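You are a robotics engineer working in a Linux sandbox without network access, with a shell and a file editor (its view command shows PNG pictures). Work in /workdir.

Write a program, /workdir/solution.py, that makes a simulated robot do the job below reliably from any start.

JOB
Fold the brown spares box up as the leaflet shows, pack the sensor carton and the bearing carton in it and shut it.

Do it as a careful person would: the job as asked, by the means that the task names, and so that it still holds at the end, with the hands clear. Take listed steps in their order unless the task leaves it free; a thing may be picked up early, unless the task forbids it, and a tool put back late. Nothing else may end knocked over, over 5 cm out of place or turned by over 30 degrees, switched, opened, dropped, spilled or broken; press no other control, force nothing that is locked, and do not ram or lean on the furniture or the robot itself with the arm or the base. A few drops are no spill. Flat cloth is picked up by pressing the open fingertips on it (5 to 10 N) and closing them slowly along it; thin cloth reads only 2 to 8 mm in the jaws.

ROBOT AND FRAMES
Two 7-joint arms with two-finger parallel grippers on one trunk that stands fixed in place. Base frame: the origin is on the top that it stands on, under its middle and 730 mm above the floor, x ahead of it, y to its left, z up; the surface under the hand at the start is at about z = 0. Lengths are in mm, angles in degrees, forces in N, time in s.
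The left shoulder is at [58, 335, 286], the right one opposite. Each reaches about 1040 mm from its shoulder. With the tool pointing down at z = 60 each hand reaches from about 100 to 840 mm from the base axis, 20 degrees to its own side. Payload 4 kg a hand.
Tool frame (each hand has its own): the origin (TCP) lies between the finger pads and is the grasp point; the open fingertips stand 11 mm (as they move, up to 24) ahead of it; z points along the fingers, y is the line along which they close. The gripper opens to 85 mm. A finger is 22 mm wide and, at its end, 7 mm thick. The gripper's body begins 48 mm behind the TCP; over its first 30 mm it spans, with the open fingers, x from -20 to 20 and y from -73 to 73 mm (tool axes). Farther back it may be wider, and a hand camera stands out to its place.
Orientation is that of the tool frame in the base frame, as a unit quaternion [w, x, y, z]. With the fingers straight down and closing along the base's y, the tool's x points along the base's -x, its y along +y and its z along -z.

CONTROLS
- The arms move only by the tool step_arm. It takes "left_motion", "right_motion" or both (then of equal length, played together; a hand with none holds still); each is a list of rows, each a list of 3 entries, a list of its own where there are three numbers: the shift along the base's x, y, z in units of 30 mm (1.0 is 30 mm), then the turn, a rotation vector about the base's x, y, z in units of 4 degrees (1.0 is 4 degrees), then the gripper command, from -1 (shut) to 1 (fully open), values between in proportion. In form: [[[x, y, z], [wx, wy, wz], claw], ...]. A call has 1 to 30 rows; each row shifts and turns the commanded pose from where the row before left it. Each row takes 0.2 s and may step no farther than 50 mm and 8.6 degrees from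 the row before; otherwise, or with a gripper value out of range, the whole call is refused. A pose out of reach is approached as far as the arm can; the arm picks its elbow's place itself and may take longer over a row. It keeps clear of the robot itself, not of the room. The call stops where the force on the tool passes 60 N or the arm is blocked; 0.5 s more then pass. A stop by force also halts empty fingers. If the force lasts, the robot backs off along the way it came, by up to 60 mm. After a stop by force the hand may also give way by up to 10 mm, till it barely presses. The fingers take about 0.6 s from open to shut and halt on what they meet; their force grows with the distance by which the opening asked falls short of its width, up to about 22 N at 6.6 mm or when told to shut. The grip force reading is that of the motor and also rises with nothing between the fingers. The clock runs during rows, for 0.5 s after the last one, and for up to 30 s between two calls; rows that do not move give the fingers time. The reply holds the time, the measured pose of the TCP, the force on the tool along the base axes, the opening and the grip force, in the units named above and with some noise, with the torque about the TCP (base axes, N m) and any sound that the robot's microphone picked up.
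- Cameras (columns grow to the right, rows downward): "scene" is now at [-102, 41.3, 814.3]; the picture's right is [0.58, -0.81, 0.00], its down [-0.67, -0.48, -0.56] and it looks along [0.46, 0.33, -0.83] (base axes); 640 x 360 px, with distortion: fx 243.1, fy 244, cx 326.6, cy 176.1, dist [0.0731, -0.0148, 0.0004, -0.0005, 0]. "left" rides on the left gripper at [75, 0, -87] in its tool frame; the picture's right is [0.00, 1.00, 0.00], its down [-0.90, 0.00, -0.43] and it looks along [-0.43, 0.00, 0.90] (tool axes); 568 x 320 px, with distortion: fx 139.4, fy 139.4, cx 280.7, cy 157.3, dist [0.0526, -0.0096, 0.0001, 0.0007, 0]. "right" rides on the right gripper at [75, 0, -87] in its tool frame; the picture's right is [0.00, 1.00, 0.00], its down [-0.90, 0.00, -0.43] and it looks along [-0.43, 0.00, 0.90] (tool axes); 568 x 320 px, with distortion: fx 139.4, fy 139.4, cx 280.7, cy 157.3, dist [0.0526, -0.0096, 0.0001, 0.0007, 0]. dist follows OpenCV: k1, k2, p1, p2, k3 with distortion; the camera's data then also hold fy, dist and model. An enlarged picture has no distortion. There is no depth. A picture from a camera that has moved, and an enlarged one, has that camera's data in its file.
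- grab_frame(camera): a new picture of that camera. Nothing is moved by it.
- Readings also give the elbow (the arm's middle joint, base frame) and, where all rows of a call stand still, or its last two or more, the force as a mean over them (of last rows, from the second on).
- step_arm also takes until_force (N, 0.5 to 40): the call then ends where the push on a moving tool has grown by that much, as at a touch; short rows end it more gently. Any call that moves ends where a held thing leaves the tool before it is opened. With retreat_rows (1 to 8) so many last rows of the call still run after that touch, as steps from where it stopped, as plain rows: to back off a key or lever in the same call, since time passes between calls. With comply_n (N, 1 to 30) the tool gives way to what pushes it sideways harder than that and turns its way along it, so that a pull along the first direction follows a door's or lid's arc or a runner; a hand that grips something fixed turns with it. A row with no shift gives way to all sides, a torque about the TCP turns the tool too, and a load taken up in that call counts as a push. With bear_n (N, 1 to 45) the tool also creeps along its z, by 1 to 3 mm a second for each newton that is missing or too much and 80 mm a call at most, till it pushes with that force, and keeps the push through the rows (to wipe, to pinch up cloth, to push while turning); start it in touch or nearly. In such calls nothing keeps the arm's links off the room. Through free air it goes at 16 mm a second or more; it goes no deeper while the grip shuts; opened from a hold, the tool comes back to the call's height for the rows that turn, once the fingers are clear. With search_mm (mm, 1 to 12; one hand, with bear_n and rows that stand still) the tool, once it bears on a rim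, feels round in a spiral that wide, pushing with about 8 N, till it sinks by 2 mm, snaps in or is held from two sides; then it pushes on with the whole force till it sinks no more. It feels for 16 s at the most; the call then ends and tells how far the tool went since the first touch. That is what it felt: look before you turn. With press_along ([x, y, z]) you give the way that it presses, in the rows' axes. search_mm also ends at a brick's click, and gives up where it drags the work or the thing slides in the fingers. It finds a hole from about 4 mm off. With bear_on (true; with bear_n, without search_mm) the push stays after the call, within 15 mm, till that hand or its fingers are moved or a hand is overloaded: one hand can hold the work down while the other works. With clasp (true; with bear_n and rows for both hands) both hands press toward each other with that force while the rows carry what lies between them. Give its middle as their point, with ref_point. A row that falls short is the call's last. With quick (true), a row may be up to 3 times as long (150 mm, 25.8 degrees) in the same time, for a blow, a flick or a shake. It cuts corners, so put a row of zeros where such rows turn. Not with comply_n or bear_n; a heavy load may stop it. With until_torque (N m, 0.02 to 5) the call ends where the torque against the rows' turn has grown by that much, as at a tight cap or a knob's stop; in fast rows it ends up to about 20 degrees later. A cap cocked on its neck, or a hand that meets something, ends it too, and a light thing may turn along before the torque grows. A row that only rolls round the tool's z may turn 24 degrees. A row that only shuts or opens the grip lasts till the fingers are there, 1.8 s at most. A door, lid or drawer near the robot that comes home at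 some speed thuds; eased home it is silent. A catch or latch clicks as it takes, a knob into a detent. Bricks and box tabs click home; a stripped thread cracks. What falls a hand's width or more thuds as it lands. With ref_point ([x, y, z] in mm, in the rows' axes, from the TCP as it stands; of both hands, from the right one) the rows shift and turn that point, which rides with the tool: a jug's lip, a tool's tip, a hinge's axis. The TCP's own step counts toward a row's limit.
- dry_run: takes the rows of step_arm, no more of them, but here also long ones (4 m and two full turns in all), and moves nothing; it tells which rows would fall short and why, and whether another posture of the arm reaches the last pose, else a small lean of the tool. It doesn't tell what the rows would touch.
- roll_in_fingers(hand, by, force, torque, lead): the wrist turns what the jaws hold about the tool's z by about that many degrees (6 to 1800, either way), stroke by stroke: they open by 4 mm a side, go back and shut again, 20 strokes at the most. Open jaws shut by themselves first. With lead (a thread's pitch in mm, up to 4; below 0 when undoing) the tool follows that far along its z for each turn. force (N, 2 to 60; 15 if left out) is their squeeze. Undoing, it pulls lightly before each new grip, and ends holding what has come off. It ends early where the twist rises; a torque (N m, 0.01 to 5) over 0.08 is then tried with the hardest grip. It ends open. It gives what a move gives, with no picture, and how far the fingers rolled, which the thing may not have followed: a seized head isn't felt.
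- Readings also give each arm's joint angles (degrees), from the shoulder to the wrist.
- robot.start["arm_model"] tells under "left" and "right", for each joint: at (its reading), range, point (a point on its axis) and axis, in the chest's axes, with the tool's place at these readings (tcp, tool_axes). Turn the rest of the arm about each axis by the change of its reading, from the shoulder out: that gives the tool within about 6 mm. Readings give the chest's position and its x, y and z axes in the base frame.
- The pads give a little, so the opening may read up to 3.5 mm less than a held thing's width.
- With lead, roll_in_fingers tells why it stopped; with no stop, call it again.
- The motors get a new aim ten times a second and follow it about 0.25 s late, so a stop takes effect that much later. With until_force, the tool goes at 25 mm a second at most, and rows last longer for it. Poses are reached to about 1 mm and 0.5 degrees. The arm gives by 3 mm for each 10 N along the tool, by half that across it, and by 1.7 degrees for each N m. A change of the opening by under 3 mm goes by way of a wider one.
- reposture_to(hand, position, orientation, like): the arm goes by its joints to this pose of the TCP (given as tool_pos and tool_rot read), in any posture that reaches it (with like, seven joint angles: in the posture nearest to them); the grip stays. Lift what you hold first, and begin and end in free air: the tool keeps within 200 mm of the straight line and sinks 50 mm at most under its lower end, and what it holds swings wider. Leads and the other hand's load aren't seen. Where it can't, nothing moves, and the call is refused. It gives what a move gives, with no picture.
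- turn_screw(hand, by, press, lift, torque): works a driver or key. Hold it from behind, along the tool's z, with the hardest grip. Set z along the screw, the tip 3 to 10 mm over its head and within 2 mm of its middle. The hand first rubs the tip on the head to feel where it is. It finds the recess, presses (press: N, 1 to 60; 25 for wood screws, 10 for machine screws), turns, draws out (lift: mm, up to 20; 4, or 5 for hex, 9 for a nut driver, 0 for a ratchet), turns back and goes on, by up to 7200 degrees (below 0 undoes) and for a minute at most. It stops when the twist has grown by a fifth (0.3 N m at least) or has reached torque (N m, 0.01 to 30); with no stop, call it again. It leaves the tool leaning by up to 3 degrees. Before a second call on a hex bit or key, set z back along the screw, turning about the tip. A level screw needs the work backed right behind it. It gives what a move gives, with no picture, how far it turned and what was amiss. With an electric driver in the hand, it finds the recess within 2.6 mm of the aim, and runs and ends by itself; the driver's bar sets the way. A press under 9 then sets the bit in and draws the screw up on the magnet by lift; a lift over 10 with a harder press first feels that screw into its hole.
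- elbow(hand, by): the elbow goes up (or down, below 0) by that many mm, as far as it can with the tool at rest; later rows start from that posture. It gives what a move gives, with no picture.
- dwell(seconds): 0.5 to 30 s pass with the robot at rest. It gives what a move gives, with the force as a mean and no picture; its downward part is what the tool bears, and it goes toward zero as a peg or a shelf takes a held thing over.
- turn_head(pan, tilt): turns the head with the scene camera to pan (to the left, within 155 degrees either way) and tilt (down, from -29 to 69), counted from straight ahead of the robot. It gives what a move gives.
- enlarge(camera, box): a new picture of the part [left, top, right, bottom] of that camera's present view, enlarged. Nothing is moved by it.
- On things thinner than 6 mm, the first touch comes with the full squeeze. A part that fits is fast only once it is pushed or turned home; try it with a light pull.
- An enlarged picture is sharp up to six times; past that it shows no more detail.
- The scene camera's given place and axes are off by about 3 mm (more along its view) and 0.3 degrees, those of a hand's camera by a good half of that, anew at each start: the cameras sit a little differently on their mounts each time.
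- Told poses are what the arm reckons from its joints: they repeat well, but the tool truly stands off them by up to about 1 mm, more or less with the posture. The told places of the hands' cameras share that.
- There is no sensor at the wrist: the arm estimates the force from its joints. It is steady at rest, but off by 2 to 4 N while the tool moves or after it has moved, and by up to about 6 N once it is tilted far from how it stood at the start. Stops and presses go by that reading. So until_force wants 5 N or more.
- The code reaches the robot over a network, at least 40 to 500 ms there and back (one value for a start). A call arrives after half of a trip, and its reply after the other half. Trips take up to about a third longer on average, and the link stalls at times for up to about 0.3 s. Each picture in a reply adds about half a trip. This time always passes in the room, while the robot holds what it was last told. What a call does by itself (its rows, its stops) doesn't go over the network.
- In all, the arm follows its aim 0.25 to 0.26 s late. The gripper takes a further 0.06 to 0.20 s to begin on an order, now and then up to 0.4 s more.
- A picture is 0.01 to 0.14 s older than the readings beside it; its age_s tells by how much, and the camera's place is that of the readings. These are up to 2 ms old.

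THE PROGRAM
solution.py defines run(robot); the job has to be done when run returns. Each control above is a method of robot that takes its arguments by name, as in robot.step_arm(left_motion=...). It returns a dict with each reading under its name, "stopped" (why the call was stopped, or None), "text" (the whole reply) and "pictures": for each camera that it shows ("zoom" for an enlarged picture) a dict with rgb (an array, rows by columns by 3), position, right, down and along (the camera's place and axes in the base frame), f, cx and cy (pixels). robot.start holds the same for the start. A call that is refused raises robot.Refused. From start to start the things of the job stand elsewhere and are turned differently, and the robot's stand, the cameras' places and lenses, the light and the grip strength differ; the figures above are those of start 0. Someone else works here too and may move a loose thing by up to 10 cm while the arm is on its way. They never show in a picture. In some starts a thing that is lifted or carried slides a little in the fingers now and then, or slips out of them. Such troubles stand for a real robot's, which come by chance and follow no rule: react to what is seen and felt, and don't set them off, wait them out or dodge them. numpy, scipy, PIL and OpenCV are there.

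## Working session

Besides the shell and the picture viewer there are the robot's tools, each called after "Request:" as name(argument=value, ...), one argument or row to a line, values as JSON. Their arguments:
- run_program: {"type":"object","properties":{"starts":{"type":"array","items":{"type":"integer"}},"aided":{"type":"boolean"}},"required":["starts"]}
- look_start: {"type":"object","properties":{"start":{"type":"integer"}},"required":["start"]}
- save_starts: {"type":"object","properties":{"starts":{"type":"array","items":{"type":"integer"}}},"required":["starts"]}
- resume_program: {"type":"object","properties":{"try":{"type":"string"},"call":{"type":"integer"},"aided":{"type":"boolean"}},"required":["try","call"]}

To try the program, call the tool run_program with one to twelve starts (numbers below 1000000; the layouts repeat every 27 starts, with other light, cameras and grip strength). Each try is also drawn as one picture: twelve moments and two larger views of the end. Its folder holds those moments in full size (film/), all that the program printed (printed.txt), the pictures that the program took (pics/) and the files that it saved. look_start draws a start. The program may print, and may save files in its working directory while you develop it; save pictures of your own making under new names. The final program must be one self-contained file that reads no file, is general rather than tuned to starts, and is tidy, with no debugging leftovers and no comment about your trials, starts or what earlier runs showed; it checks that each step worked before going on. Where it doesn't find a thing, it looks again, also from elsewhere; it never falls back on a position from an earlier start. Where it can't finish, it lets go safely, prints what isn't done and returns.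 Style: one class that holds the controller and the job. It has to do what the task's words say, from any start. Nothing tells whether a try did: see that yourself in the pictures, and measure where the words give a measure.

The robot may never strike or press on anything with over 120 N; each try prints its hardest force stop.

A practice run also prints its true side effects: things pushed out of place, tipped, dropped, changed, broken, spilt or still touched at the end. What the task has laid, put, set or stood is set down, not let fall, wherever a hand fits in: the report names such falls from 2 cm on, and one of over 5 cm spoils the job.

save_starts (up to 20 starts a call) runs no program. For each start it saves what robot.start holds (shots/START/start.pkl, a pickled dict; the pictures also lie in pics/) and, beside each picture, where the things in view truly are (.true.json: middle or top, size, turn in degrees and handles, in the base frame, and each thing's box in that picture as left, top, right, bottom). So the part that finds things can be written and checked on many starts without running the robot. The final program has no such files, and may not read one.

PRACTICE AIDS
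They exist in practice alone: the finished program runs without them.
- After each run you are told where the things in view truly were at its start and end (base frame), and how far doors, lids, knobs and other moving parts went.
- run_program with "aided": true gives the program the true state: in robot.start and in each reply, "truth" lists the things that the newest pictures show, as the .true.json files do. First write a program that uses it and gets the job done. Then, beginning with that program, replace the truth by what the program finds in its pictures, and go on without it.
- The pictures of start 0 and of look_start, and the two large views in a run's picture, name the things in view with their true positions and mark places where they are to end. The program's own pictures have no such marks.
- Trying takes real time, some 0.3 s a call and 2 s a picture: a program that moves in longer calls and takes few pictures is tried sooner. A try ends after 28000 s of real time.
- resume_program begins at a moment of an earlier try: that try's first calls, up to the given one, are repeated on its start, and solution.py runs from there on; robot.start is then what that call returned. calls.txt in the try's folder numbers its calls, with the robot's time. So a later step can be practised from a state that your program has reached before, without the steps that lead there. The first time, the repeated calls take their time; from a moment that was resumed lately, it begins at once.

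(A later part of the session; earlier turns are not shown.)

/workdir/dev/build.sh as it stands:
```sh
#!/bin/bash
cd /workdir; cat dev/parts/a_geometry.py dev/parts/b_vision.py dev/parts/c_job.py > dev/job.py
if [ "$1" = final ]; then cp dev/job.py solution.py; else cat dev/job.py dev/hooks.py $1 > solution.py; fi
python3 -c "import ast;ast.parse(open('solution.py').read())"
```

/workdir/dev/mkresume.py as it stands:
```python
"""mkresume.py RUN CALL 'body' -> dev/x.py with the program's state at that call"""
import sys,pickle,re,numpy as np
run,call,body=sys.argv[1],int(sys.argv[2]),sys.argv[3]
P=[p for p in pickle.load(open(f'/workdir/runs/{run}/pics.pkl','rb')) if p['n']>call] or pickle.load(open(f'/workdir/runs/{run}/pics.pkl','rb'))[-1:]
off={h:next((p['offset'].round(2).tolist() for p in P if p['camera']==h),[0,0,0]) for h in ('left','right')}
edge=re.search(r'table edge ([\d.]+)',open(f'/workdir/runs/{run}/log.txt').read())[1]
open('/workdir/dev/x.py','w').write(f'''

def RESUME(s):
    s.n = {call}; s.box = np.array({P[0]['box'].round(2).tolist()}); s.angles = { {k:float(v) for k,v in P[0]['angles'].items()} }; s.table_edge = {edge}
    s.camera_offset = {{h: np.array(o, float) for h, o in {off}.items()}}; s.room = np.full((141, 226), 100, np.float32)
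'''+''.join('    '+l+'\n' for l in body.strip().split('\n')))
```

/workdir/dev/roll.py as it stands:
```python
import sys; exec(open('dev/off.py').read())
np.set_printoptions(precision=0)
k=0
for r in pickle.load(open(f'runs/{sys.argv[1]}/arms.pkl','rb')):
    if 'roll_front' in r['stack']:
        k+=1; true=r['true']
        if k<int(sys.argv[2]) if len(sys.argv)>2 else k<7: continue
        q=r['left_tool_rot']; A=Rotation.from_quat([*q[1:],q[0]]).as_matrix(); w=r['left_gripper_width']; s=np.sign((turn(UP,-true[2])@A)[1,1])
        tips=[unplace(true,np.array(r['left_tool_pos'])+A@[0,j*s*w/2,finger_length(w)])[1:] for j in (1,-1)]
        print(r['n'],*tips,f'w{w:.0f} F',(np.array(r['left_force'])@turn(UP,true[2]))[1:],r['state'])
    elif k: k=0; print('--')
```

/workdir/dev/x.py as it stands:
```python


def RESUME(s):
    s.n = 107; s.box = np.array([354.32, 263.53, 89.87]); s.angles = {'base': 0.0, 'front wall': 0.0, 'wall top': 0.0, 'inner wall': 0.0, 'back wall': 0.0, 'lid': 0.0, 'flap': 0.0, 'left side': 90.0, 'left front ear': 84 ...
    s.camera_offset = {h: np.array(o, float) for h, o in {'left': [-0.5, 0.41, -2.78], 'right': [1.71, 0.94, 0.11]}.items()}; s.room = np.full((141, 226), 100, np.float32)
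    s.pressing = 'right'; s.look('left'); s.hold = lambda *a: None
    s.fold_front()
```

Request:
resume_program(
  try="052_start77",
  call=107,
  aided=true,
)

```text
start 77: the program ran to its end; ended at 255 s after 28 calls; force stops 0; side effects: spares is still touched; picture: runs/056_start77/film.png
truly, at the start (base frame, mm): brown spares box middle [308.0, 391.0, 2.0], turned 118.0 degrees; sensor carton middle [215.0, 590.0, 10.0], turned 35.0 degrees; brown spares box inside top [306.0, 390.0, 3.0], turned 118.0 degrees; bearing carton middle [78.0, 609.0, 10.0], turned 136.0 degrees; orange t-shirt middle [265.0, -102.0, 13.0], its own corners (two of the hem, then the upper outer ends) [[434.0, 64.0, 16.0], [442.0, -277.0, 8.0], [223.0, -230.0, 1.0], [125.0, 86.0, 5.0]], the middle of its top edge [162.0, -194.0, 2.0], 55% lying open; grey plug middle [109.0, 782.0, 6.0], turned 90.0 degrees; green plug middle [64.0, 791.0, 6.0], turned -90.0 degrees; yellow plug middle [154.0, 795.0, 6.0], turned -90.0 degrees; blue plug middle [199.0, 785.0, 6.0], turned -90.0 degrees; box leaflet middle [-143.0, 449.0, 133.0], turned 92.0 degrees; brown spares box left back ear middle [280.0, 252.0, 2.0], turned to 0.0 degrees (shut 90.0, open 0.0); brown spares box left lid wing middle [196.0, 220.0, 2.0], turned to 0.0 degrees (shut 90.0, open 0.0); brown spares box left side middle [359.0, 293.0, 2.0], turned to 0.0 degrees (shut 90.0, open 0.0); brown spares box right back ear middle [177.0, 446.0, 2.0], turned to 0.0 degrees (shut 90.0, open 0.0); brown spares box right side middle [256.0, 488.0, 2.0], turned to 0.0 degrees (shut 90.0, open 0.0); brown spares box right lid wing middle [104.0, 396.0, 2.0], turned to 0.0 degrees (shut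 90.0, open 0.0)
truly, at the end (base frame, mm): brown spares box middle [354.0, 268.0, 1.0], turned 90.0 degrees; sensor carton middle [215.0, 590.0, 10.0], turned 35.0 degrees; brown spares box inside top [353.0, 268.0, 3.0], turned 90.0 degrees; bearing carton middle [78.0, 609.0, 10.0], turned 136.0 degrees; brown spares box back wall middle [264.0, 268.0, 2.0], turned to 0.2 degrees (shut 90.0, open 0.0); brown spares box left side middle [354.0, 182.0, 25.0], turned to 90.7 degrees (shut 90.0, open 0.0); brown spares box inner wall middle [414.0, 268.0, 25.0], turned to 86.3 degrees (shut 90.0, open 0.0); brown spares box left back ear middle [270.0, 165.0, 25.0], turned to -40.3 degrees (shut 90.0, open 0.0); brown spares box wall top middle [418.0, 267.0, 48.0], turned to 92.9 degrees (shut 90.0, open 0.0); brown spares box front wall middle [421.0, 267.0, 25.0], turned to 89.4 degrees (shut 90.0, open 0.0); brown spares box right side middle [355.0, 354.0, 25.0], turned to 90.6 degrees (shut 90.0, open 0.0); brown spares box right back ear middle [272.0, 372.0, 25.0], turned to -40.9 degrees (shut 90.0, open 0.0); brown spares box lid middle [179.0, 269.0, 2.0], turned to -0.2 degrees (shut 90.0, open 0.0); brown spares box left lid wing middle [176.0, 169.0, 2.0], turned to 0.0 degrees (shut 90.0, open 0.0); brown spares box right lid wing middle [177.0, 368.0, 2.0], turned to 0.1 degrees (shut 90.0, open 0.0); brown spares box lid flap middle [99.0, 269.0, 2.0], turned to -0.0 degrees (shut 90.0, open 0.0)
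truly, parts that move: brown spares box left back ear turns from 90 (shut) to 0 (open) degrees: 0 at the start, -73.4 to 0.3 on the way, -40.3 at the end; brown spares box left lid wing turns from 90 (shut) to 0 (open) degrees: 0 at the start, 0 to 0 on the way, 0 at the end; brown spares box left side turns from 90 (shut) to 0 (open) degrees: 0 at the start, 0 to 159.2 on the way, 90.7 at the end; brown spares box right back ear turns from 90 (shut) to 0 (open) degrees: 0 at the start, -74.5 to 0.4 on the way, -40.9 at the end; brown spares box right side turns from 90 (shut) to 0 (open) degrees: 0 at the start, 0 to 159.6 on the way, 90.6 at the end; brown spares box right lid wing turns from 90 (shut) to 0 (open) degrees: 0 at the start, 0 to 0.1 on the way, 0.1 at the end; brown spares box right front ear turns from 90 (shut) to 0 (open) degrees: -0 at the start, -74.5 to 135.7 on the way, 89.6 at the end; brown spares box front wall turns from 90 (shut) to 0 (open) degrees: -0 at the start, -0 to 90.8 on the way, 89.4 at the end
END 254.1 FW=89 WT=93 IW=86 LS=91 LFE=90 LBE=-41 RS=91 RFE=90 RBE=-40 @[354.4 267.6  89.7] t0
```

```bash
cd /workdir && r=$(ls runs | tail -1); python3 dev/roll.py $r 5; grep -v "offsets" runs/$r/log.txt | sed 's/LS=.*@/@/; s/r:F.*w0.0 //' | cut -c1-150
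```

```text
114 [-120.   48.] [-162.   17.] w52 F [-6.  2.] 27 20 14
115 [-93.  66.] [-132.   31.] w52 F [-5.  3.] 48 25 10
116 [-69.  75.] [-103.   38.] w50 F [-3.  2.] 80 17 5
117 [-49.  75.] [-76.  37.] w47 F [-4.  6.] 91 24 8
118 [-36.  63.] [-71.  31.] w47 F [-3.  8.] 91 55 11
119 [-33.  48.] [-70.  30.] w41 F [-1.  7.] 91 86 11
120 [-33.  39.] [-70.  27.] w38 F [-0. 10.] 91 99 18
121 [-40.  31.] [-69.  24.] w30 F [-0.  6.] 91 98 35
122 [-43.  24.] [-68.  21.] w25 F [1. 6.] 90 98 47
123 [-39.  14.] [-68.  13.] w29 F [1. 6.] 90 98 51
124 [-44.  13.] [-68.  12.] w25 F [2. 6.] 90 98 57
125 [-49.  13.] [-69.  13.] w20 F [2. 6.] 89 87 77
--
 109  214s    fit left err [-1.9 -0.2  0. ] share 0.71  | @[354.  265.4  89.9] t0
 125  240s roll_front -> True l:F[-1.8 -1.3  5.9] w20.1 | FW=89 WT=87 IW=77 @[354.  267.4  89.9] t0
 132  251s    >> ['heard: click, click']
 133  252s lock_front -> None l:F[-2.5  0.  -0.1] w0.0 | FW=89 WT=93 IW=86 @[354.4 267.6  89.7] t0
 135  254s    fit left err [-2.4  1.  -0.4] share 0.88 {'FW': 89.5, 'WT': 86, 'IW': 94} | FW=89 WT=93 IW=86 @[354.4 267.6  89.7] t0
```

```bash
cd /workdir && python3 dev/mkresume.py 052_start78 136 "
s.pressing = 'right'; s.angles.update(FRONT_SPRUNG); s.look('left'); s.box[0] += 2; s.hold = lambda *a: None
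s.fold_front()
" && dev/build.sh dev/x.py
```

```text
(no output)
```

Request:
resume_program(
  try="052_start78",
  call=136,
  aided=true,
)

```text
start 78: the program ran to its end; ended at 276 s after 30 calls; force stops 0; side effects: spares is still touched; picture: runs/057_start78/film.png
truly, at the start (base frame, mm): brown spares box middle [298.0, 419.0, 2.0], turned 115.0 degrees; sensor carton middle [373.0, 620.0, 10.0], turned 67.0 degrees; brown spares box inside top [297.0, 419.0, 3.0], turned 115.0 degrees; bearing carton middle [174.0, 605.0, 10.0], turned 67.0 degrees; green plug middle [64.0, 791.0, 6.0], turned -90.0 degrees; grey plug middle [109.0, 782.0, 6.0], turned 90.0 degrees; yellow plug middle [154.0, 795.0, 6.0], turned -90.0 degrees; blue plug middle [199.0, 785.0, 6.0], turned -90.0 degrees; orange t-shirt middle [265.0, -102.0, 13.0], its own corners (two of the hem, then the upper outer ends) [[434.0, 63.0, 16.0], [442.0, -277.0, 8.0], [223.0, -230.0, 1.0], [125.0, 86.0, 5.0]], the middle of its top edge [162.0, -194.0, 2.0], 55% lying open; wiring chart middle [-194.0, 985.0, 133.0], turned 90.0 degrees; brown spares box left back ear middle [263.0, 282.0, 2.0], turned to 0.0 degrees (shut 90.0, open 0.0); brown spares box left side middle [345.0, 319.0, 2.0], turned to 0.0 degrees (shut 90.0, open 0.0); brown spares box left lid wing middle [179.0, 254.0, 2.0], turned to 0.0 degrees (shut 90.0, open 0.0); brown spares box right side middle [252.0, 519.0, 2.0], turned to 0.0 degrees (shut 90.0, open 0.0); brown spares box right back ear middle [170.0, 481.0, 2.0], turned to 0.0 degrees (shut 90.0, open 0.0); brown spares box left front ear middle [428.0, 359.0, 2.0], turned to -0.0 degrees (shut 90.0, open 0.0)
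truly, at the end (base frame, mm): brown spares box middle [358.0, 267.0, 1.0], turned 89.0 degrees; sensor carton middle [373.0, 620.0, 10.0], turned 67.0 degrees; brown spares box back wall middle [268.0, 269.0, 2.0], turned to 0.4 degrees (shut 90.0, open 0.0); brown spares box left side middle [357.0, 181.0, 25.0], turned to 90.4 degrees (shut 90.0, open 0.0); brown spares box inner wall middle [418.0, 266.0, 26.0], turned to 91.0 degrees (shut 90.0, open 0.0); brown spares box wall top middle [422.0, 266.0, 49.0], turned to 88.1 degrees (shut 90.0, open 0.0); brown spares box left back ear middle [273.0, 165.0, 25.0], turned to -40.1 degrees (shut 90.0, open 0.0); brown spares box front wall middle [425.0, 266.0, 25.0], turned to 89.4 degrees (shut 90.0, open 0.0); brown spares box right side middle [360.0, 353.0, 25.0], turned to 90.4 degrees (shut 90.0, open 0.0); brown spares box right back ear middle [277.0, 372.0, 25.0], turned to -40.9 degrees (shut 90.0, open 0.0); brown spares box lid middle [183.0, 270.0, 2.0], turned to -0.4 degrees (shut 90.0, open 0.0); brown spares box left lid wing middle [179.0, 171.0, 2.0], turned to 0.0 degrees (shut 90.0, open 0.0); brown spares box right lid wing middle [182.0, 370.0, 2.0], turned to 0.1 degrees (shut 90.0, open 0.0); brown spares box lid flap middle [103.0, 272.0, 2.0], turned to -0.0 degrees (shut 90.0, open 0.0); orange t-shirt middle [265.0, -102.0, 13.0], its own corners (two of the hem, then the upper outer ends) [[434.0, 63.0, 16.0], [442.0, -277.0, 8.0], [223.0, -230.0, 1.0], [125.0, 86.0, 5.0]], the middle of its top edge [162.0, -194.0, 2.0], 55% lying open
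truly, parts that move: brown spares box left back ear turns from 90 (shut) to 0 (open) degrees: 0 at the start, -73.6 to 1.1 on the way, -40.1 at the end; brown spares box left side turns from 90 (shut) to 0 (open) degrees: 0 at the start, -0.1 to 159.3 on the way, 90.4 at the end; brown spares box left lid wing turns from 90 (shut) to 0 (open) degrees: 0 at the start, 0 to 0 on the way, 0 at the end; brown spares box right side turns from 90 (shut) to 0 (open) degrees: 0 at the start, 0 to 159.7 on the way, 90.4 at the end; brown spares box right back ear turns from 90 (shut) to 0 (open) degrees: 0 at the start, -74.9 to 0.7 on the way, -40.9 at the end; brown spares box left front ear turns from 90 (shut) to 0 (open) degrees: -0 at the start, -73.6 to 140.3 on the way, 89.6 at the end; brown spares box front wall turns from 90 (shut) to 0 (open) degrees: -0 at the start, -0 to 90.7 on the way, 89.4 at the end; brown spares box right front ear turns from 90 (shut) to 0 (open) degrees: -0 at the start, -74.9 to 141.5 on the way, 89.6 at the end
END 276.0 FW=89 WT=88 IW=91 LS=90 LFE=90 LBE=-41 RS=90 RFE=90 RBE=-40 @[358.4 267.2  89. ] t0
```

```bash
cd /workdir && r=$(ls runs | tail -1); python3 dev/roll.py $r 7; grep -v "offsets" runs/$r/log.txt | sed 's/LS=.*@/@/; s/r:F.*w0.0 //' | cut -c1-150; grep -h -B1 "other arm\|robot's body" runs/052*/log.txt | cut -c1-175 | sed 's/l:F.*//' | head -24
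```

```text
145 [-72.  74.] [-105.   37.] w50 F [-2.  2.] 51 57 35
146 [-52.  74.] [-79.  36.] w46 F [-3.  2.] 71 57 35
147 [-39.  61.] [-73.  29.] w47 F [-4.  2.] 78 57 35
148 [-36.  45.] [-72.  28.] w40 F [-2.  3.] 80 72 39
149 [-38.  37.] [-72.  26.] w36 F [0. 6.] 81 71 53
150 [-39.  31.] [-70.  24.] w32 F [2. 4.] 84 69 65
151 [-40.  29.] [-70.  22.] w31 F [2. 3.] 85 71 66
152 [-41.  27.] [-72.  21.] w32 F [4. 3.] 85 71 70
153 [-46.  21.] [-71.  18.] w25 F [4. 1.] 88 80 75
154 [-44.  11.] [-73.  11.] w29 F [1. 2.] 88 91 66
155 [-46.  11.] [-72.  10.] w26 F [3. 2.] 89 91 69
156 [-50.  11.] [-68.  10.] w19 F [9. 5.] 89 82 84
--
 138  237s    fit left err [ 0.6 -2.   0. ] share 0.91  | FW=51 WT=57 IW=35 @[357.8 266.8  89.2] t0
 150  256s    >> ['stopped in row 2 (left hand): the held thing left the tool; the commanded pose is now the measured one']
 151  257s    >> ['stopped in row 1 (left hand): the held thing left the tool; the commanded pose is now the measured one']
 156  263s roll_front -> True l:F[-9.1 -1.1  5.4] w18.8 | FW=89 WT=82 IW=84 @[358.  267.2  89.2] t0
 163  273s    >> ['heard: click, click']
 164  274s lock_front -> None l:F[-0.4 -1.1  0.1] w0.0 | FW=89 WT=88 IW=91 @[358.4 267.2  89. ] t0
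 166  276s    fit left err [ 0.8 -1.3 -0.1] share 0.89 {'FW': 89.5, 'WT': 86, 'IW': 94} | FW=89 WT=88 IW=91 @[358.4 267.2  89. ] t0
 261  439s bite right . . 39 . -> 0.5534103529476511 
 267  454s    >> ["right hand out of reach, approached as far as the arm can: row 3 (row 3: the arm would meet the robot's body; short by 12.0 mm and 0.0 degrees)"]
 267  454s sweep right . . 39 . 115 -> None 
 268  455s    >> ['right hand out of reach, approached as far as the arm can: row 3 (row 3: the arm would meet the other arm; short by 28.0 mm and 0.0 degrees)']
--
 238  422s sweep right . . 39 . 115 -> None 
 239  423s    >> ['right hand out of reach, approached as far as the arm can: row 3 (row 3: the arm would meet the other arm; short by 10.0 mm and 0.0 degrees)']
--
 231  478s bite right . . 39 . -> -0.2918120565274194 
 237  494s    >> ["right hand out of reach, approached as far as the arm can: row 2 (row 2: the arm would meet the robot's body; short by 5.0 mm and 0.0 degrees)"]
 237  494s sweep right . . 39 . 115 -> None 
 238  496s    >> ['right hand out of reach, approached as far as the arm can: row 3 (row 3: the arm would meet the other arm; short by 25.0 mm and 0.0 degrees)']
--
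 259  494s sweep right . . 39 . 115 -> None 
 260  495s    >> ['right hand out of reach, approached as far as the arm can: row 2 (row 2: the arm would meet the other arm; short by 5.0 mm and 0.0 degrees)']
--
 257  487s sweep right . . 39 . 115 -> None 
 258  488s    >> ['right hand out of reach, approached as far as the arm can: row 2 (row 2: the arm would meet the other arm; short by 4.0 mm and 0.0 degrees)']
```

```bash
cd /workdir && cp -r dev/parts dev/parts_058 && dev/build.sh final && python3 -m pyflakes solution.py 2>&1 | head; awk 'length>125' solution.py | wc -l; grep -n -i "start [0-9]\|trial\|debug\|pickle\|truth" solution.py
```

```text
python3.13: No module named pyflakes
6
```

Request:
run_program(
  starts=[100,101,102,103,104,105,106,107,108,109],
)

```text
start 100: the program ran to its end; ended at 629 s after 342 calls; force stops 0; side effects: none; picture: runs/058_start100/film.png
truly, at the start (base frame, mm): brown spares box middle [216.0, 183.0, 2.0], turned 103.0 degrees; sensor carton middle [346.0, 400.0, 10.0], turned -75.0 degrees; brown spares box inside top [214.0, 182.0, 3.0], turned 103.0 degrees; bearing carton middle [209.0, 412.0, 10.0], turned -56.0 degrees; brown spares box left front ear middle [331.0, 97.0, 2.0], turned to -0.0 degrees (shut 90.0, open 0.0); brown spares box left side middle [241.0, 75.0, 2.0], turned to 0.0 degrees (shut 90.0, open 0.0); brown spares box wall top middle [330.0, 209.0, 2.0], turned to -0.0 degrees (shut 90.0, open 0.0); brown spares box front wall middle [303.0, 203.0, 2.0], turned to -0.0 degrees (shut 90.0, open 0.0); brown spares box inner wall middle [355.0, 216.0, 2.0], turned to 0.0 degrees (shut 90.0, open 0.0); brown spares box left back ear middle [153.0, 55.0, 2.0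], turned to 0.0 degrees (shut 90.0, open 0.0); brown spares box back wall middle [128.0, 162.0, 2.0], turned to -0.0 degrees (shut 90.0, open 0.0); brown spares box left lid wing middle [65.0, 45.0, 2.0], turned to 0.0 degrees (shut 90.0, open 0.0); orange t-shirt middle [265.0, -302.0, 13.0], its own corners (two of the hem, then the upper outer ends) [[434.0, -137.0, 16.0], [442.0, -477.0, 8.0], [223.0, -430.0, 1.0], [125.0, -114.0, 5.0]], the middle of its top edge [162.0, -394.0, 2.0], 55% lying open; brown spares box right front ear middle [280.0, 311.0, 2.0], turned to -0.0 degrees (shut 90.0, open 0.0); brown spares box right side middle [190.0, 290.0, 2.0], turned to 0.0 degrees (shut 90.0, open 0.0); brown spares box lid middle [45.0, 143.0, 2.0], turned to -0.0 degrees (shut 90.0, open 0.0)
truly, at the end (base frame, mm): brown spares box middle [391.0, 257.0, 2.0], turned 106.0 degrees; sensor carton middle [413.0, 264.0, 13.0], turned -75.0 degrees; brown spares box inside top [389.0, 257.0, 3.0], turned 106.0 degrees; bearing carton middle [362.0, 250.0, 13.0], turned -76.0 degrees; brown spares box right lid wing middle [365.0, 332.0, 30.0], turned to 100.5 degrees (shut 90.0, open 0.0); brown spares box right side middle [368.0, 341.0, 25.0], turned to 90.1 degrees (shut 90.0, open 0.0); brown spares box right back ear middle [314.0, 298.0, 25.0], turned to 89.4 degrees (shut 90.0, open 0.0); brown spares box lid middle [384.0, 255.0, 47.0], turned to 93.6 degrees (shut 90.0, open 0.0); brown spares box back wall middle [326.0, 239.0, 25.0], turned to 87.4 degrees (shut 90.0, open 0.0); brown spares box wall top middle [452.0, 275.0, 49.0], turned to 90.0 degrees (shut 90.0, open 0.0); brown spares box lid flap middle [444.0, 272.0, 27.0], turned to 86.0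 degrees (shut 90.0, open 0.0); brown spares box inner wall middle [448.0, 273.0, 25.0], turned to 89.2 degrees (shut 90.0, open 0.0); brown spares box front wall middle [455.0, 275.0, 25.0], turned to 89.4 degrees (shut 90.0, open 0.0); brown spares box left lid wing middle [408.0, 179.0, 30.0], turned to 96.8 degrees (shut 90.0, open 0.0); brown spares box left side middle [414.0, 174.0, 25.0], turned to 89.4 degrees (shut 90.0, open 0.0); brown spares box left back ear middle [346.0, 182.0, 25.0], turned to 89.4 degrees (shut 90.0, open 0.0)
truly, parts that move: brown spares box left front ear turns from 90 (shut) to 0 (open) degrees: -0 at the start, -74.4 to 147.7 on the way, 89.6 at the end; brown spares box left side turns from 90 (shut) to 0 (open) degrees: 0 at the start, 0 to 159.5 on the way, 89.4 at the end; brown spares box wall top turns from 90 (shut) to 0 (open) degrees: -0 at the start, -0.9 to 98.6 on the way, 90 at the end; brown spares box front wall turns from 90 (shut) to 0 (open) degrees: -0 at the start, -0 to 90.6 on the way, 89.4 at the end; brown spares box inner wall turns from 90 (shut) to 0 (open) degrees: 0 at the start, -1.2 to 108.5 on the way, 89.2 at the end; brown spares box left back ear turns from 90 (shut) to 0 (open) degrees: 0 at the start, -74.3 to 142 on the way, 89.4 at the end; brown spares box back wall turns from 90 (shut) to 0 (open) degrees: -0 at the start, -0.2 to 90.6 on the way, 87.4 at the end; brown spares box left lid wing turns from 90 (shut) to 0 (open) degrees: 0 at the start, 0 to 172 on the way, 96.8 at the end
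The box is folded, packed and shut.

start 101: the program ran to its end; ended at 639 s after 340 calls; force stops 0; side effects: none; picture: runs/058_start101/film.png
truly, at the start (base frame, mm): brown spares box middle [287.0, 287.0, 2.0], turned 97.0 degrees; sensor carton middle [373.0, 516.0, 10.0], turned -104.0 degrees; brown spares box inside top [285.0, 287.0, 3.0], turned 97.0 degrees; bearing carton middle [244.0, 548.0, 10.0], turned 176.0 degrees; brown spares box left front ear middle [392.0, 189.0, 2.0], turned to -0.0 degrees (shut 90.0, open 0.0); brown spares box left side middle [300.0, 178.0, 2.0], turned to 0.0 degrees (shut 90.0, open 0.0); brown spares box right front ear middle [365.0, 408.0, 2.0], turned to -0.0 degrees (shut 90.0, open 0.0); brown spares box left back ear middle [211.0, 167.0, 2.0], turned to 0.0 degrees (shut 90.0, open 0.0); orange t-shirt middle [265.0, -202.0, 13.0], its own corners (two of the hem, then the upper outer ends) [[434.0, -36.0, 16.0], [442.0, -377.0, 8.0], [223.0, -330.0, 1.0], [125.0, -14.0, 5.0]], the middle of its top edge [162.0, -294.0, 2.0], 55% lying open; brown spares box right side middle [273.0, 396.0, 2.0], turned to 0.0 degrees (shut 90.0, open 0.0); brown spares box inner wall middle [429.0, 305.0, 2.0], turned to 0.0 degrees (shut 90.0, open 0.0); brown spares box front wall middle [376.0, 298.0, 2.0], turned to -0.0 degrees (shut 90.0, open 0.0); brown spares box wall top middle [403.0, 301.0, 2.0], turned to -0.0 degrees (shut 90.0, open 0.0); brown spares box left lid wing middle [122.0, 167.0, 2.0], turned to 0.0 degrees (shut 90.0, open 0.0); brown spares box back wall middle [197.0, 276.0, 2.0], turned to -0.0 degrees (shut 90.0, open 0.0); blue plug middle [199.0, 685.0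, 6.0], turned -90.0 degrees
truly, at the end (base frame, mm): brown spares box middle [393.0, 258.0, 2.0], turned 106.0 degrees; sensor carton middle [415.0, 262.0, 13.0], turned -75.0 degrees; brown spares box inside top [391.0, 258.0, 3.0], turned 106.0 degrees; bearing carton middle [366.0, 249.0, 13.0], turned 105.0 degrees; brown spares box right lid wing middle [366.0, 333.0, 30.0], turned to 100.9 degrees (shut 90.0, open 0.0); brown spares box right side middle [368.0, 341.0, 25.0], turned to 90.5 degrees (shut 90.0, open 0.0); brown spares box right back ear middle [315.0, 298.0, 25.0], turned to 89.4 degrees (shut 90.0, open 0.0); brown spares box lid middle [386.0, 256.0, 47.0], turned to 93.8 degrees (shut 90.0, open 0.0); brown spares box back wall middle [328.0, 240.0, 25.0], turned to 87.6 degrees (shut 90.0, open 0.0); brown spares box wall top middle [454.0, 276.0, 49.0], turned to 85.6 degrees (shut 90.0, open 0.0); brown spares box lid flap middle [446.0, 274.0, 26.0], turned to 85.9 degrees (shut 90.0, open 0.0); brown spares box inner wall middle [450.0, 275.0, 26.0], turned to 93.5 degrees (shut 90.0, open 0.0); brown spares box front wall middle [457.0, 277.0, 25.0], turned to 89.4 degrees (shut 90.0, open 0.0); brown spares box left lid wing middle [411.0, 180.0, 30.0], turned to 96.7 degrees (shut 90.0, open 0.0); brown spares box left side middle [417.0, 175.0, 25.0], turned to 89.4 degrees (shut 90.0, open 0.0); brown spares box left back ear middle [348.0, 183.0, 25.0], turned to 89.4 degrees (shut 90.0, open 0.0)
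truly, parts that move: brown spares box left front ear turns from 90 (shut) to 0 (open) degrees: -0 at the start, -72.6 to 145.9 on the way, 89.6 at the end; brown spares box left side turns from 90 (shut) to 0 (open) degrees: 0 at the start, 0 to 159 on the way, 89.4 at the end; brown spares box right front ear turns from 90 (shut) to 0 (open) degrees: -0 at the start, -76.1 to 138.3 on the way, 89.6 at the end; brown spares box left back ear turns from 90 (shut) to 0 (open) degrees: 0 at the start, -72.6 to 142.5 on the way, 89.4 at the end; brown spares box right side turns from 90 (shut) to 0 (open) degrees: 0 at the start, 0 to 160 on the way, 90.5 at the end; brown spares box inner wall turns from 90 (shut) to 0 (open) degrees: 0 at the start, -0.8 to 110.2 on the way, 93.5 at the end; brown spares box front wall turns from 90 (shut) to 0 (open) degrees: -0 at the start, -0 to 90.8 on the way, 89.4 at the end; brown spares box wall top turns from 90 (shut) to 0 (open) degrees: -0 at the start, -0.9 to 98.6 on the way, 85.6 at the end
The box is folded, packed and shut.

start 102: the program ran to its end; ended at 679 s after 335 calls; force stops 0; side effects: none; picture: runs/058_start102/film.png
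truly, at the start (base frame, mm): brown spares box middle [313.0, 411.0, 2.0], turned 90.0 degrees; sensor carton middle [125.0, 610.0, 10.0], turned 38.0 degrees; brown spares box inside top [312.0, 411.0, 3.0], turned 90.0 degrees; bearing carton middle [258.0, 617.0, 10.0], turned -88.0 degrees; green plug middle [64.0, 791.0, 6.0], turned -90.0 degrees; grey plug middle [109.0, 782.0, 6.0], turned 90.0 degrees; yellow plug middle [154.0, 795.0, 6.0], turned -90.0 degrees; blue plug middle [199.0, 785.0, 6.0], turned -90.0 degrees; orange t-shirt middle [265.0, -102.0, 13.0], its own corners (two of the hem, then the upper outer ends) [[434.0, 63.0, 16.0], [442.0, -277.0, 8.0], [223.0, -230.0, 1.0], [125.0, 86.0, 5.0]], the middle of its top edge [162.0, -194.0, 2.0], 55% lying open; wiring chart middle [-194.0, 985.0, 133.0], turned 90.0 degrees; brown spares box left front ear middle [405.0, 301.0, 2.0], turned to -0.0 degrees (shut 90.0, open 0.0); brown spares box right lid wing middle [135.0, 511.0, 2.0], turned to 0.0 degrees (shut 90.0, open 0.0); brown spares box left side middle [313.0, 301.0, 2.0], turned to 0.0 degrees (shut 90.0, open 0.0); brown spares box right back ear middle [224.0, 521.0, 2.0], turned to 0.0 degrees (shut 90.0, open 0.0); brown spares box left back ear middle [223.0, 301.0, 2.0], turned to 0.0 degrees (shut 90.0, open 0.0)
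truly, at the end (base frame, mm): brown spares box middle [392.0, 257.0, 2.0], turned 106.0 degrees; sensor carton middle [413.0, 263.0, 13.0], turned -75.0 degrees; brown spares box inside top [390.0, 257.0, 3.0], turned 106.0 degrees; bearing carton middle [365.0, 250.0, 13.0], turned -75.0 degrees; brown spares box right lid wing middle [367.0, 332.0, 31.0], turned to 100.9 degrees (shut 90.0, open 0.0); brown spares box right side middle [369.0, 341.0, 25.0], turned to 90.1 degrees (shut 90.0, open 0.0); brown spares box right back ear middle [315.0, 298.0, 25.0], turned to 89.4 degrees (shut 90.0, open 0.0); brown spares box lid middle [385.0, 255.0, 48.0], turned to 93.1 degrees (shut 90.0, open 0.0); brown spares box back wall middle [327.0, 239.0, 25.0], turned to 87.4 degrees (shut 90.0, open 0.0); brown spares box wall top middle [453.0, 275.0, 49.0], turned to 91.1 degrees (shut 90.0, open 0.0); brown spares box lid flap middle [445.0, 272.0, 28.0], turned to 86.5 degrees (shut 90.0, open 0.0); brown spares box inner wall middle [450.0, 274.0, 25.0], turned to 88.0 degrees (shut 90.0, open 0.0); brown spares box front wall middle [456.0, 275.0, 25.0], turned to 89.4 degrees (shut 90.0, open 0.0); brown spares box left lid wing middle [409.0, 179.0, 31.0], turned to 97.1 degrees (shut 90.0, open 0.0); brown spares box left side middle [415.0, 174.0, 25.0], turned to 89.5 degrees (shut 90.0, open 0.0); brown spares box left back ear middle [347.0, 182.0, 25.0], turned to 89.4 degrees (shut 90.0, open 0.0)
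truly, parts that move: brown spares box left front ear turns from 90 (shut) to 0 (open) degrees: -0 at the start, -73.4 to 143 on the way, 89.6 at the end; brown spares box right lid wing turns from 90 (shut) to 0 (open) degrees: 0 at the start, 0 to 172 on the way, 100.9 at the end; brown spares box left side turns from 90 (shut) to 0 (open) degrees: 0 at the start, -0.1 to 159.2 on the way, 89.5 at the end; brown spares box right back ear turns from 90 (shut) to 0 (open) degrees: 0 at the start, -75.3 to 150.8 on the way, 89.4 at the end; brown spares box left back ear turns from 90 (shut) to 0 (open) degrees: 0 at the start, -73.4 to 142.6 on the way, 89.4 at the end; brown spares box right side turns from 90 (shut) to 0 (open) degrees: 0 at the start, 0 to 159.8 on the way, 90.1 at the end; brown spares box right front ear turns from 90 (shut) to 0 (open) degrees: -0 at the start, -75.4 to 143.8 on the way, 89.6 at the end; brown spares box front wall turns from 90 (shut) to 0 (open) degrees: -0 at the start, -0 to 90.6 on the way, 89.4 at the end
The box is folded, packed and shut.

start 103: the program ran to its end; ended at 611 s after 335 calls; force stops 0; side effects: none; picture: runs/058_start103/film.png
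truly, at the start (base frame, mm): brown spares box middle [304.0, 346.0, 2.0], turned 98.0 degrees; sensor carton middle [269.0, 534.0, 10.0], turned 25.0 degrees; brown spares box inside top [303.0, 346.0, 3.0], turned 98.0 degrees; bearing carton middle [168.0, 625.0, 10.0], turned -48.0 degrees; orange t-shirt middle [315.0, -152.0, 13.0], its own corners (two of the hem, then the upper outer ends) [[484.0, 14.0, 16.0], [492.0, -327.0, 8.0], [273.0, -280.0, 1.0], [175.0, 36.0, 5.0]], the middle of its top edge [212.0, -244.0, 2.0], 55% lying open; brown spares box left side middle [319.0, 237.0, 2.0], turned to 0.0 degrees (shut 90.0, open 0.0); brown spares box left front ear middle [410.0, 249.0, 2.0], turned to -0.0 degrees (shut 90.0, open 0.0); green plug middle [114.0, 741.0, 6.0], turned -90.0 degrees; brown spares box left back ear middle [230.0, 225.0, 2.0], turned to 0.0 degrees (shut 90.0, open 0.0); grey plug middle [159.0, 732.0, 6.0], turned 90.0 degrees; yellow plug middle [204.0, 745.0, 6.0], turned -90.0 degrees; blue plug middle [249.0, 735.0, 6.0], turned -90.0 degrees; brown spares box left lid wing middle [141.0, 224.0, 2.0], turned to 0.0 degrees (shut 90.0, open 0.0); brown spares box front wall middle [394.0, 358.0, 2.0], turned to -0.0 degrees (shut 90.0, open 0.0); brown spares box wall top middle [420.0, 361.0, 2.0], turned to -0.0 degrees (shut 90.0, open 0.0); box leaflet middle [-118.0, 399.0, 133.0], turned 92.0 degrees
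truly, at the end (base frame, mm): brown spares box middle [392.0, 258.0, 2.0], turned 106.0 degrees; sensor carton middle [416.0, 265.0, 13.0], turned -75.0 degrees; brown spares box inside top [390.0, 258.0, 3.0], turned 106.0 degrees; bearing carton middle [365.0, 248.0, 13.0], turned -75.0 degrees; brown spares box right lid wing middle [366.0, 333.0, 31.0], turned to 100.9 degrees (shut 90.0, open 0.0); brown spares box right side middle [368.0, 341.0, 25.0], turned to 90.5 degrees (shut 90.0, open 0.0); brown spares box right back ear middle [315.0, 298.0, 25.0], turned to 89.4 degrees (shut 90.0, open 0.0); brown spares box lid middle [385.0, 256.0, 48.0], turned to 93.3 degrees (shut 90.0, open 0.0); brown spares box back wall middle [327.0, 240.0, 25.0], turned to 87.4 degrees (shut 90.0, open 0.0); brown spares box wall top middle [453.0, 276.0, 49.0], turned to 85.4 degrees (shut 90.0, open 0.0); brown spares box lid flap middle [445.0, 273.0, 28.0], turned to 86.4 degrees (shut 90.0, open 0.0); brown spares box inner wall middle [449.0, 275.0, 26.0], turned to 93.7 degrees (shut 90.0, open 0.0); brown spares box front wall middle [456.0, 277.0, 25.0], turned to 89.4 degrees (shut 90.0, open 0.0); brown spares box left lid wing middle [410.0, 180.0, 30.0], turned to 97.0 degrees (shut 90.0, open 0.0); brown spares box left side middle [416.0, 175.0, 25.0], turned to 89.5 degrees (shut 90.0, open 0.0); brown spares box left back ear middle [348.0, 183.0, 25.0], turned to 89.4 degrees (shut 90.0, open 0.0)
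truly, parts that move: brown spares box left side turns from 90 (shut) to 0 (open) degrees: 0 at the start, -0.1 to 159.3 on the way, 89.5 at the end; brown spares box left front ear turns from 90 (shut) to 0 (open) degrees: -0 at the start, -73.6 to 144.7 on the way, 89.6 at the end; brown spares box left back ear turns from 90 (shut) to 0 (open) degrees: 0 at the start, -73.6 to 145.4 on the way, 89.4 at the end; brown spares box left lid wing turns from 90 (shut) to 0 (open) degrees: 0 at the start, 0 to 172 on the way, 97 at the end; brown spares box front wall turns from 90 (shut) to 0 (open) degrees: -0 at the start, -0 to 90.7 on the way, 89.4 at the end; brown spares box wall top turns from 90 (shut) to 0 (open) degrees: -0 at the start, -1 to 98.6 on the way, 85.4 at the end; brown spares box right side turns from 90 (shut) to 0 (open) degrees: 0 at the start, 0 to 159.6 on the way, 90.5 at the end; brown spares box right front ear turns from 90 (shut) to 0 (open) degrees: -0 at the start, -74.5 to 137.7 on the way, 89.6 at the end
The box is folded, packed and shut.

start 104: the program ran to its end; ended at 635 s after 341 calls; force stops 0; side effects: none; picture: runs/058_start104/film.png
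truly, at the start (base frame, mm): brown spares box middle [308.0, 391.0, 2.0], turned 118.0 degrees; sensor carton middle [215.0, 590.0, 10.0], turned 35.0 degrees; brown spares box inside top [306.0, 390.0, 3.0], turned 118.0 degrees; bearing carton middle [78.0, 609.0, 10.0], turned 136.0 degrees; green plug middle [64.0, 791.0, 6.0], turned -90.0 degrees; grey plug middle [109.0, 782.0, 6.0], turned 90.0 degrees; yellow plug middle [154.0, 795.0, 6.0], turned -90.0 degrees; blue plug middle [199.0, 785.0, 6.0], turned -90.0 degrees; orange t-shirt middle [265.0, -102.0, 13.0], its own corners (two of the hem, then the upper outer ends) [[434.0, 64.0, 16.0], [442.0, -277.0, 8.0], [223.0, -230.0, 1.0], [125.0, 86.0, 5.0]], the middle of its top edge [162.0, -194.0, 2.0], 55% lying open; brown spares box left back ear middle [280.0, 252.0, 2.0], turned to 0.0 degrees (shut 90.0, open 0.0); wiring chart middle [-195.0, 985.0, 133.0], turned 90.0 degrees; brown spares box left lid wing middle [196.0, 220.0, 2.0], turned to 0.0 degrees (shut 90.0, open 0.0); brown spares box left side middle [359.0, 293.0, 2.0], turned to 0.0 degrees (shut 90.0, open 0.0); brown spares box left front ear middle [441.0, 337.0, 2.0], turned to -0.0 degrees (shut 90.0, open 0.0); brown spares box back wall middle [228.0, 349.0, 2.0], turned to -0.0 degrees (shut 90.0, open 0.0)
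truly, at the end (base frame, mm): brown spares box middle [392.0, 258.0, 2.0], turned 106.0 degrees; sensor carton middle [414.0, 263.0, 13.0], turned -75.0 degrees; brown spares box inside top [391.0, 258.0, 3.0], turned 106.0 degrees; bearing carton middle [365.0, 249.0, 13.0], turned 104.0 degrees; brown spares box right lid wing middle [367.0, 333.0, 30.0], turned to 100.7 degrees (shut 90.0, open 0.0); brown spares box right side middle [369.0, 341.0, 25.0], turned to 90.9 degrees (shut 90.0, open 0.0); brown spares box right back ear middle [315.0, 298.0, 25.0], turned to 89.5 degrees (shut 90.0, open 0.0); brown spares box lid middle [386.0, 256.0, 48.0], turned to 93.3 degrees (shut 90.0, open 0.0); brown spares box back wall middle [327.0, 240.0, 25.0], turned to 87.4 degrees (shut 90.0, open 0.0); brown spares box wall top middle [453.0, 276.0, 49.0], turned to 89.0 degrees (shut 90.0, open 0.0); brown spares box lid flap middle [445.0, 273.0, 28.0], turned to 86.3 degrees (shut 90.0, open 0.0); brown spares box inner wall middle [450.0, 275.0, 26.0], turned to 90.1 degrees (shut 90.0, open 0.0); brown spares box front wall middle [457.0, 276.0, 25.0], turned to 89.4 degrees (shut 90.0, open 0.0); brown spares box left lid wing middle [410.0, 180.0, 30.0], turned to 95.9 degrees (shut 90.0, open 0.0); brown spares box left side middle [416.0, 175.0, 25.0], turned to 89.7 degrees (shut 90.0, open 0.0); brown spares box left back ear middle [348.0, 183.0, 25.0], turned to 89.4 degrees (shut 90.0, open 0.0)
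truly, parts that move: brown spares box left back ear turns from 90 (shut) to 0 (open) degrees: 0 at the start, -73.8 to 145.1 on the way, 89.4 at the end; brown spares box left lid wing turns from 90 (shut) to 0 (open) degrees: 0 at the start, 0 to 172 on the way, 95.9 at the end; brown spares box left side turns from 90 (shut) to 0 (open) degrees: 0 at the start, 0 to 159.4 on the way, 89.7 at the end; brown spares box left front ear turns from 90 (shut) to 0 (open) degrees: -0 at the start, -73.9 to 140.8 on the way, 89.6 at the end; brown spares box back wall turns from 90 (shut) to 0 (open) degrees: -0 at the start, -0.2 to 90.6 on the way, 87.4 at the end; brown spares box right front ear turns from 90 (shut) to 0 (open) degrees: -0 at the start, -75.7 to 140.7 on the way, 89.6 at the end; brown spares box right side turns from 90 (shut) to 0 (open) degrees: 0 at the start, 0 to 159.9 on the way, 90.9 at the end; brown spares box front wall turns from 90 (shut) to 0 (open) degrees: -0 at the start, -0.1 to 90.8 on the way, 89.4 at the end
The box is folded, packed and shut.

start 105: the program ran to its end; ended at 654 s after 336 calls; force stops 0; side effects: none; picture: runs/058_start105/film.png
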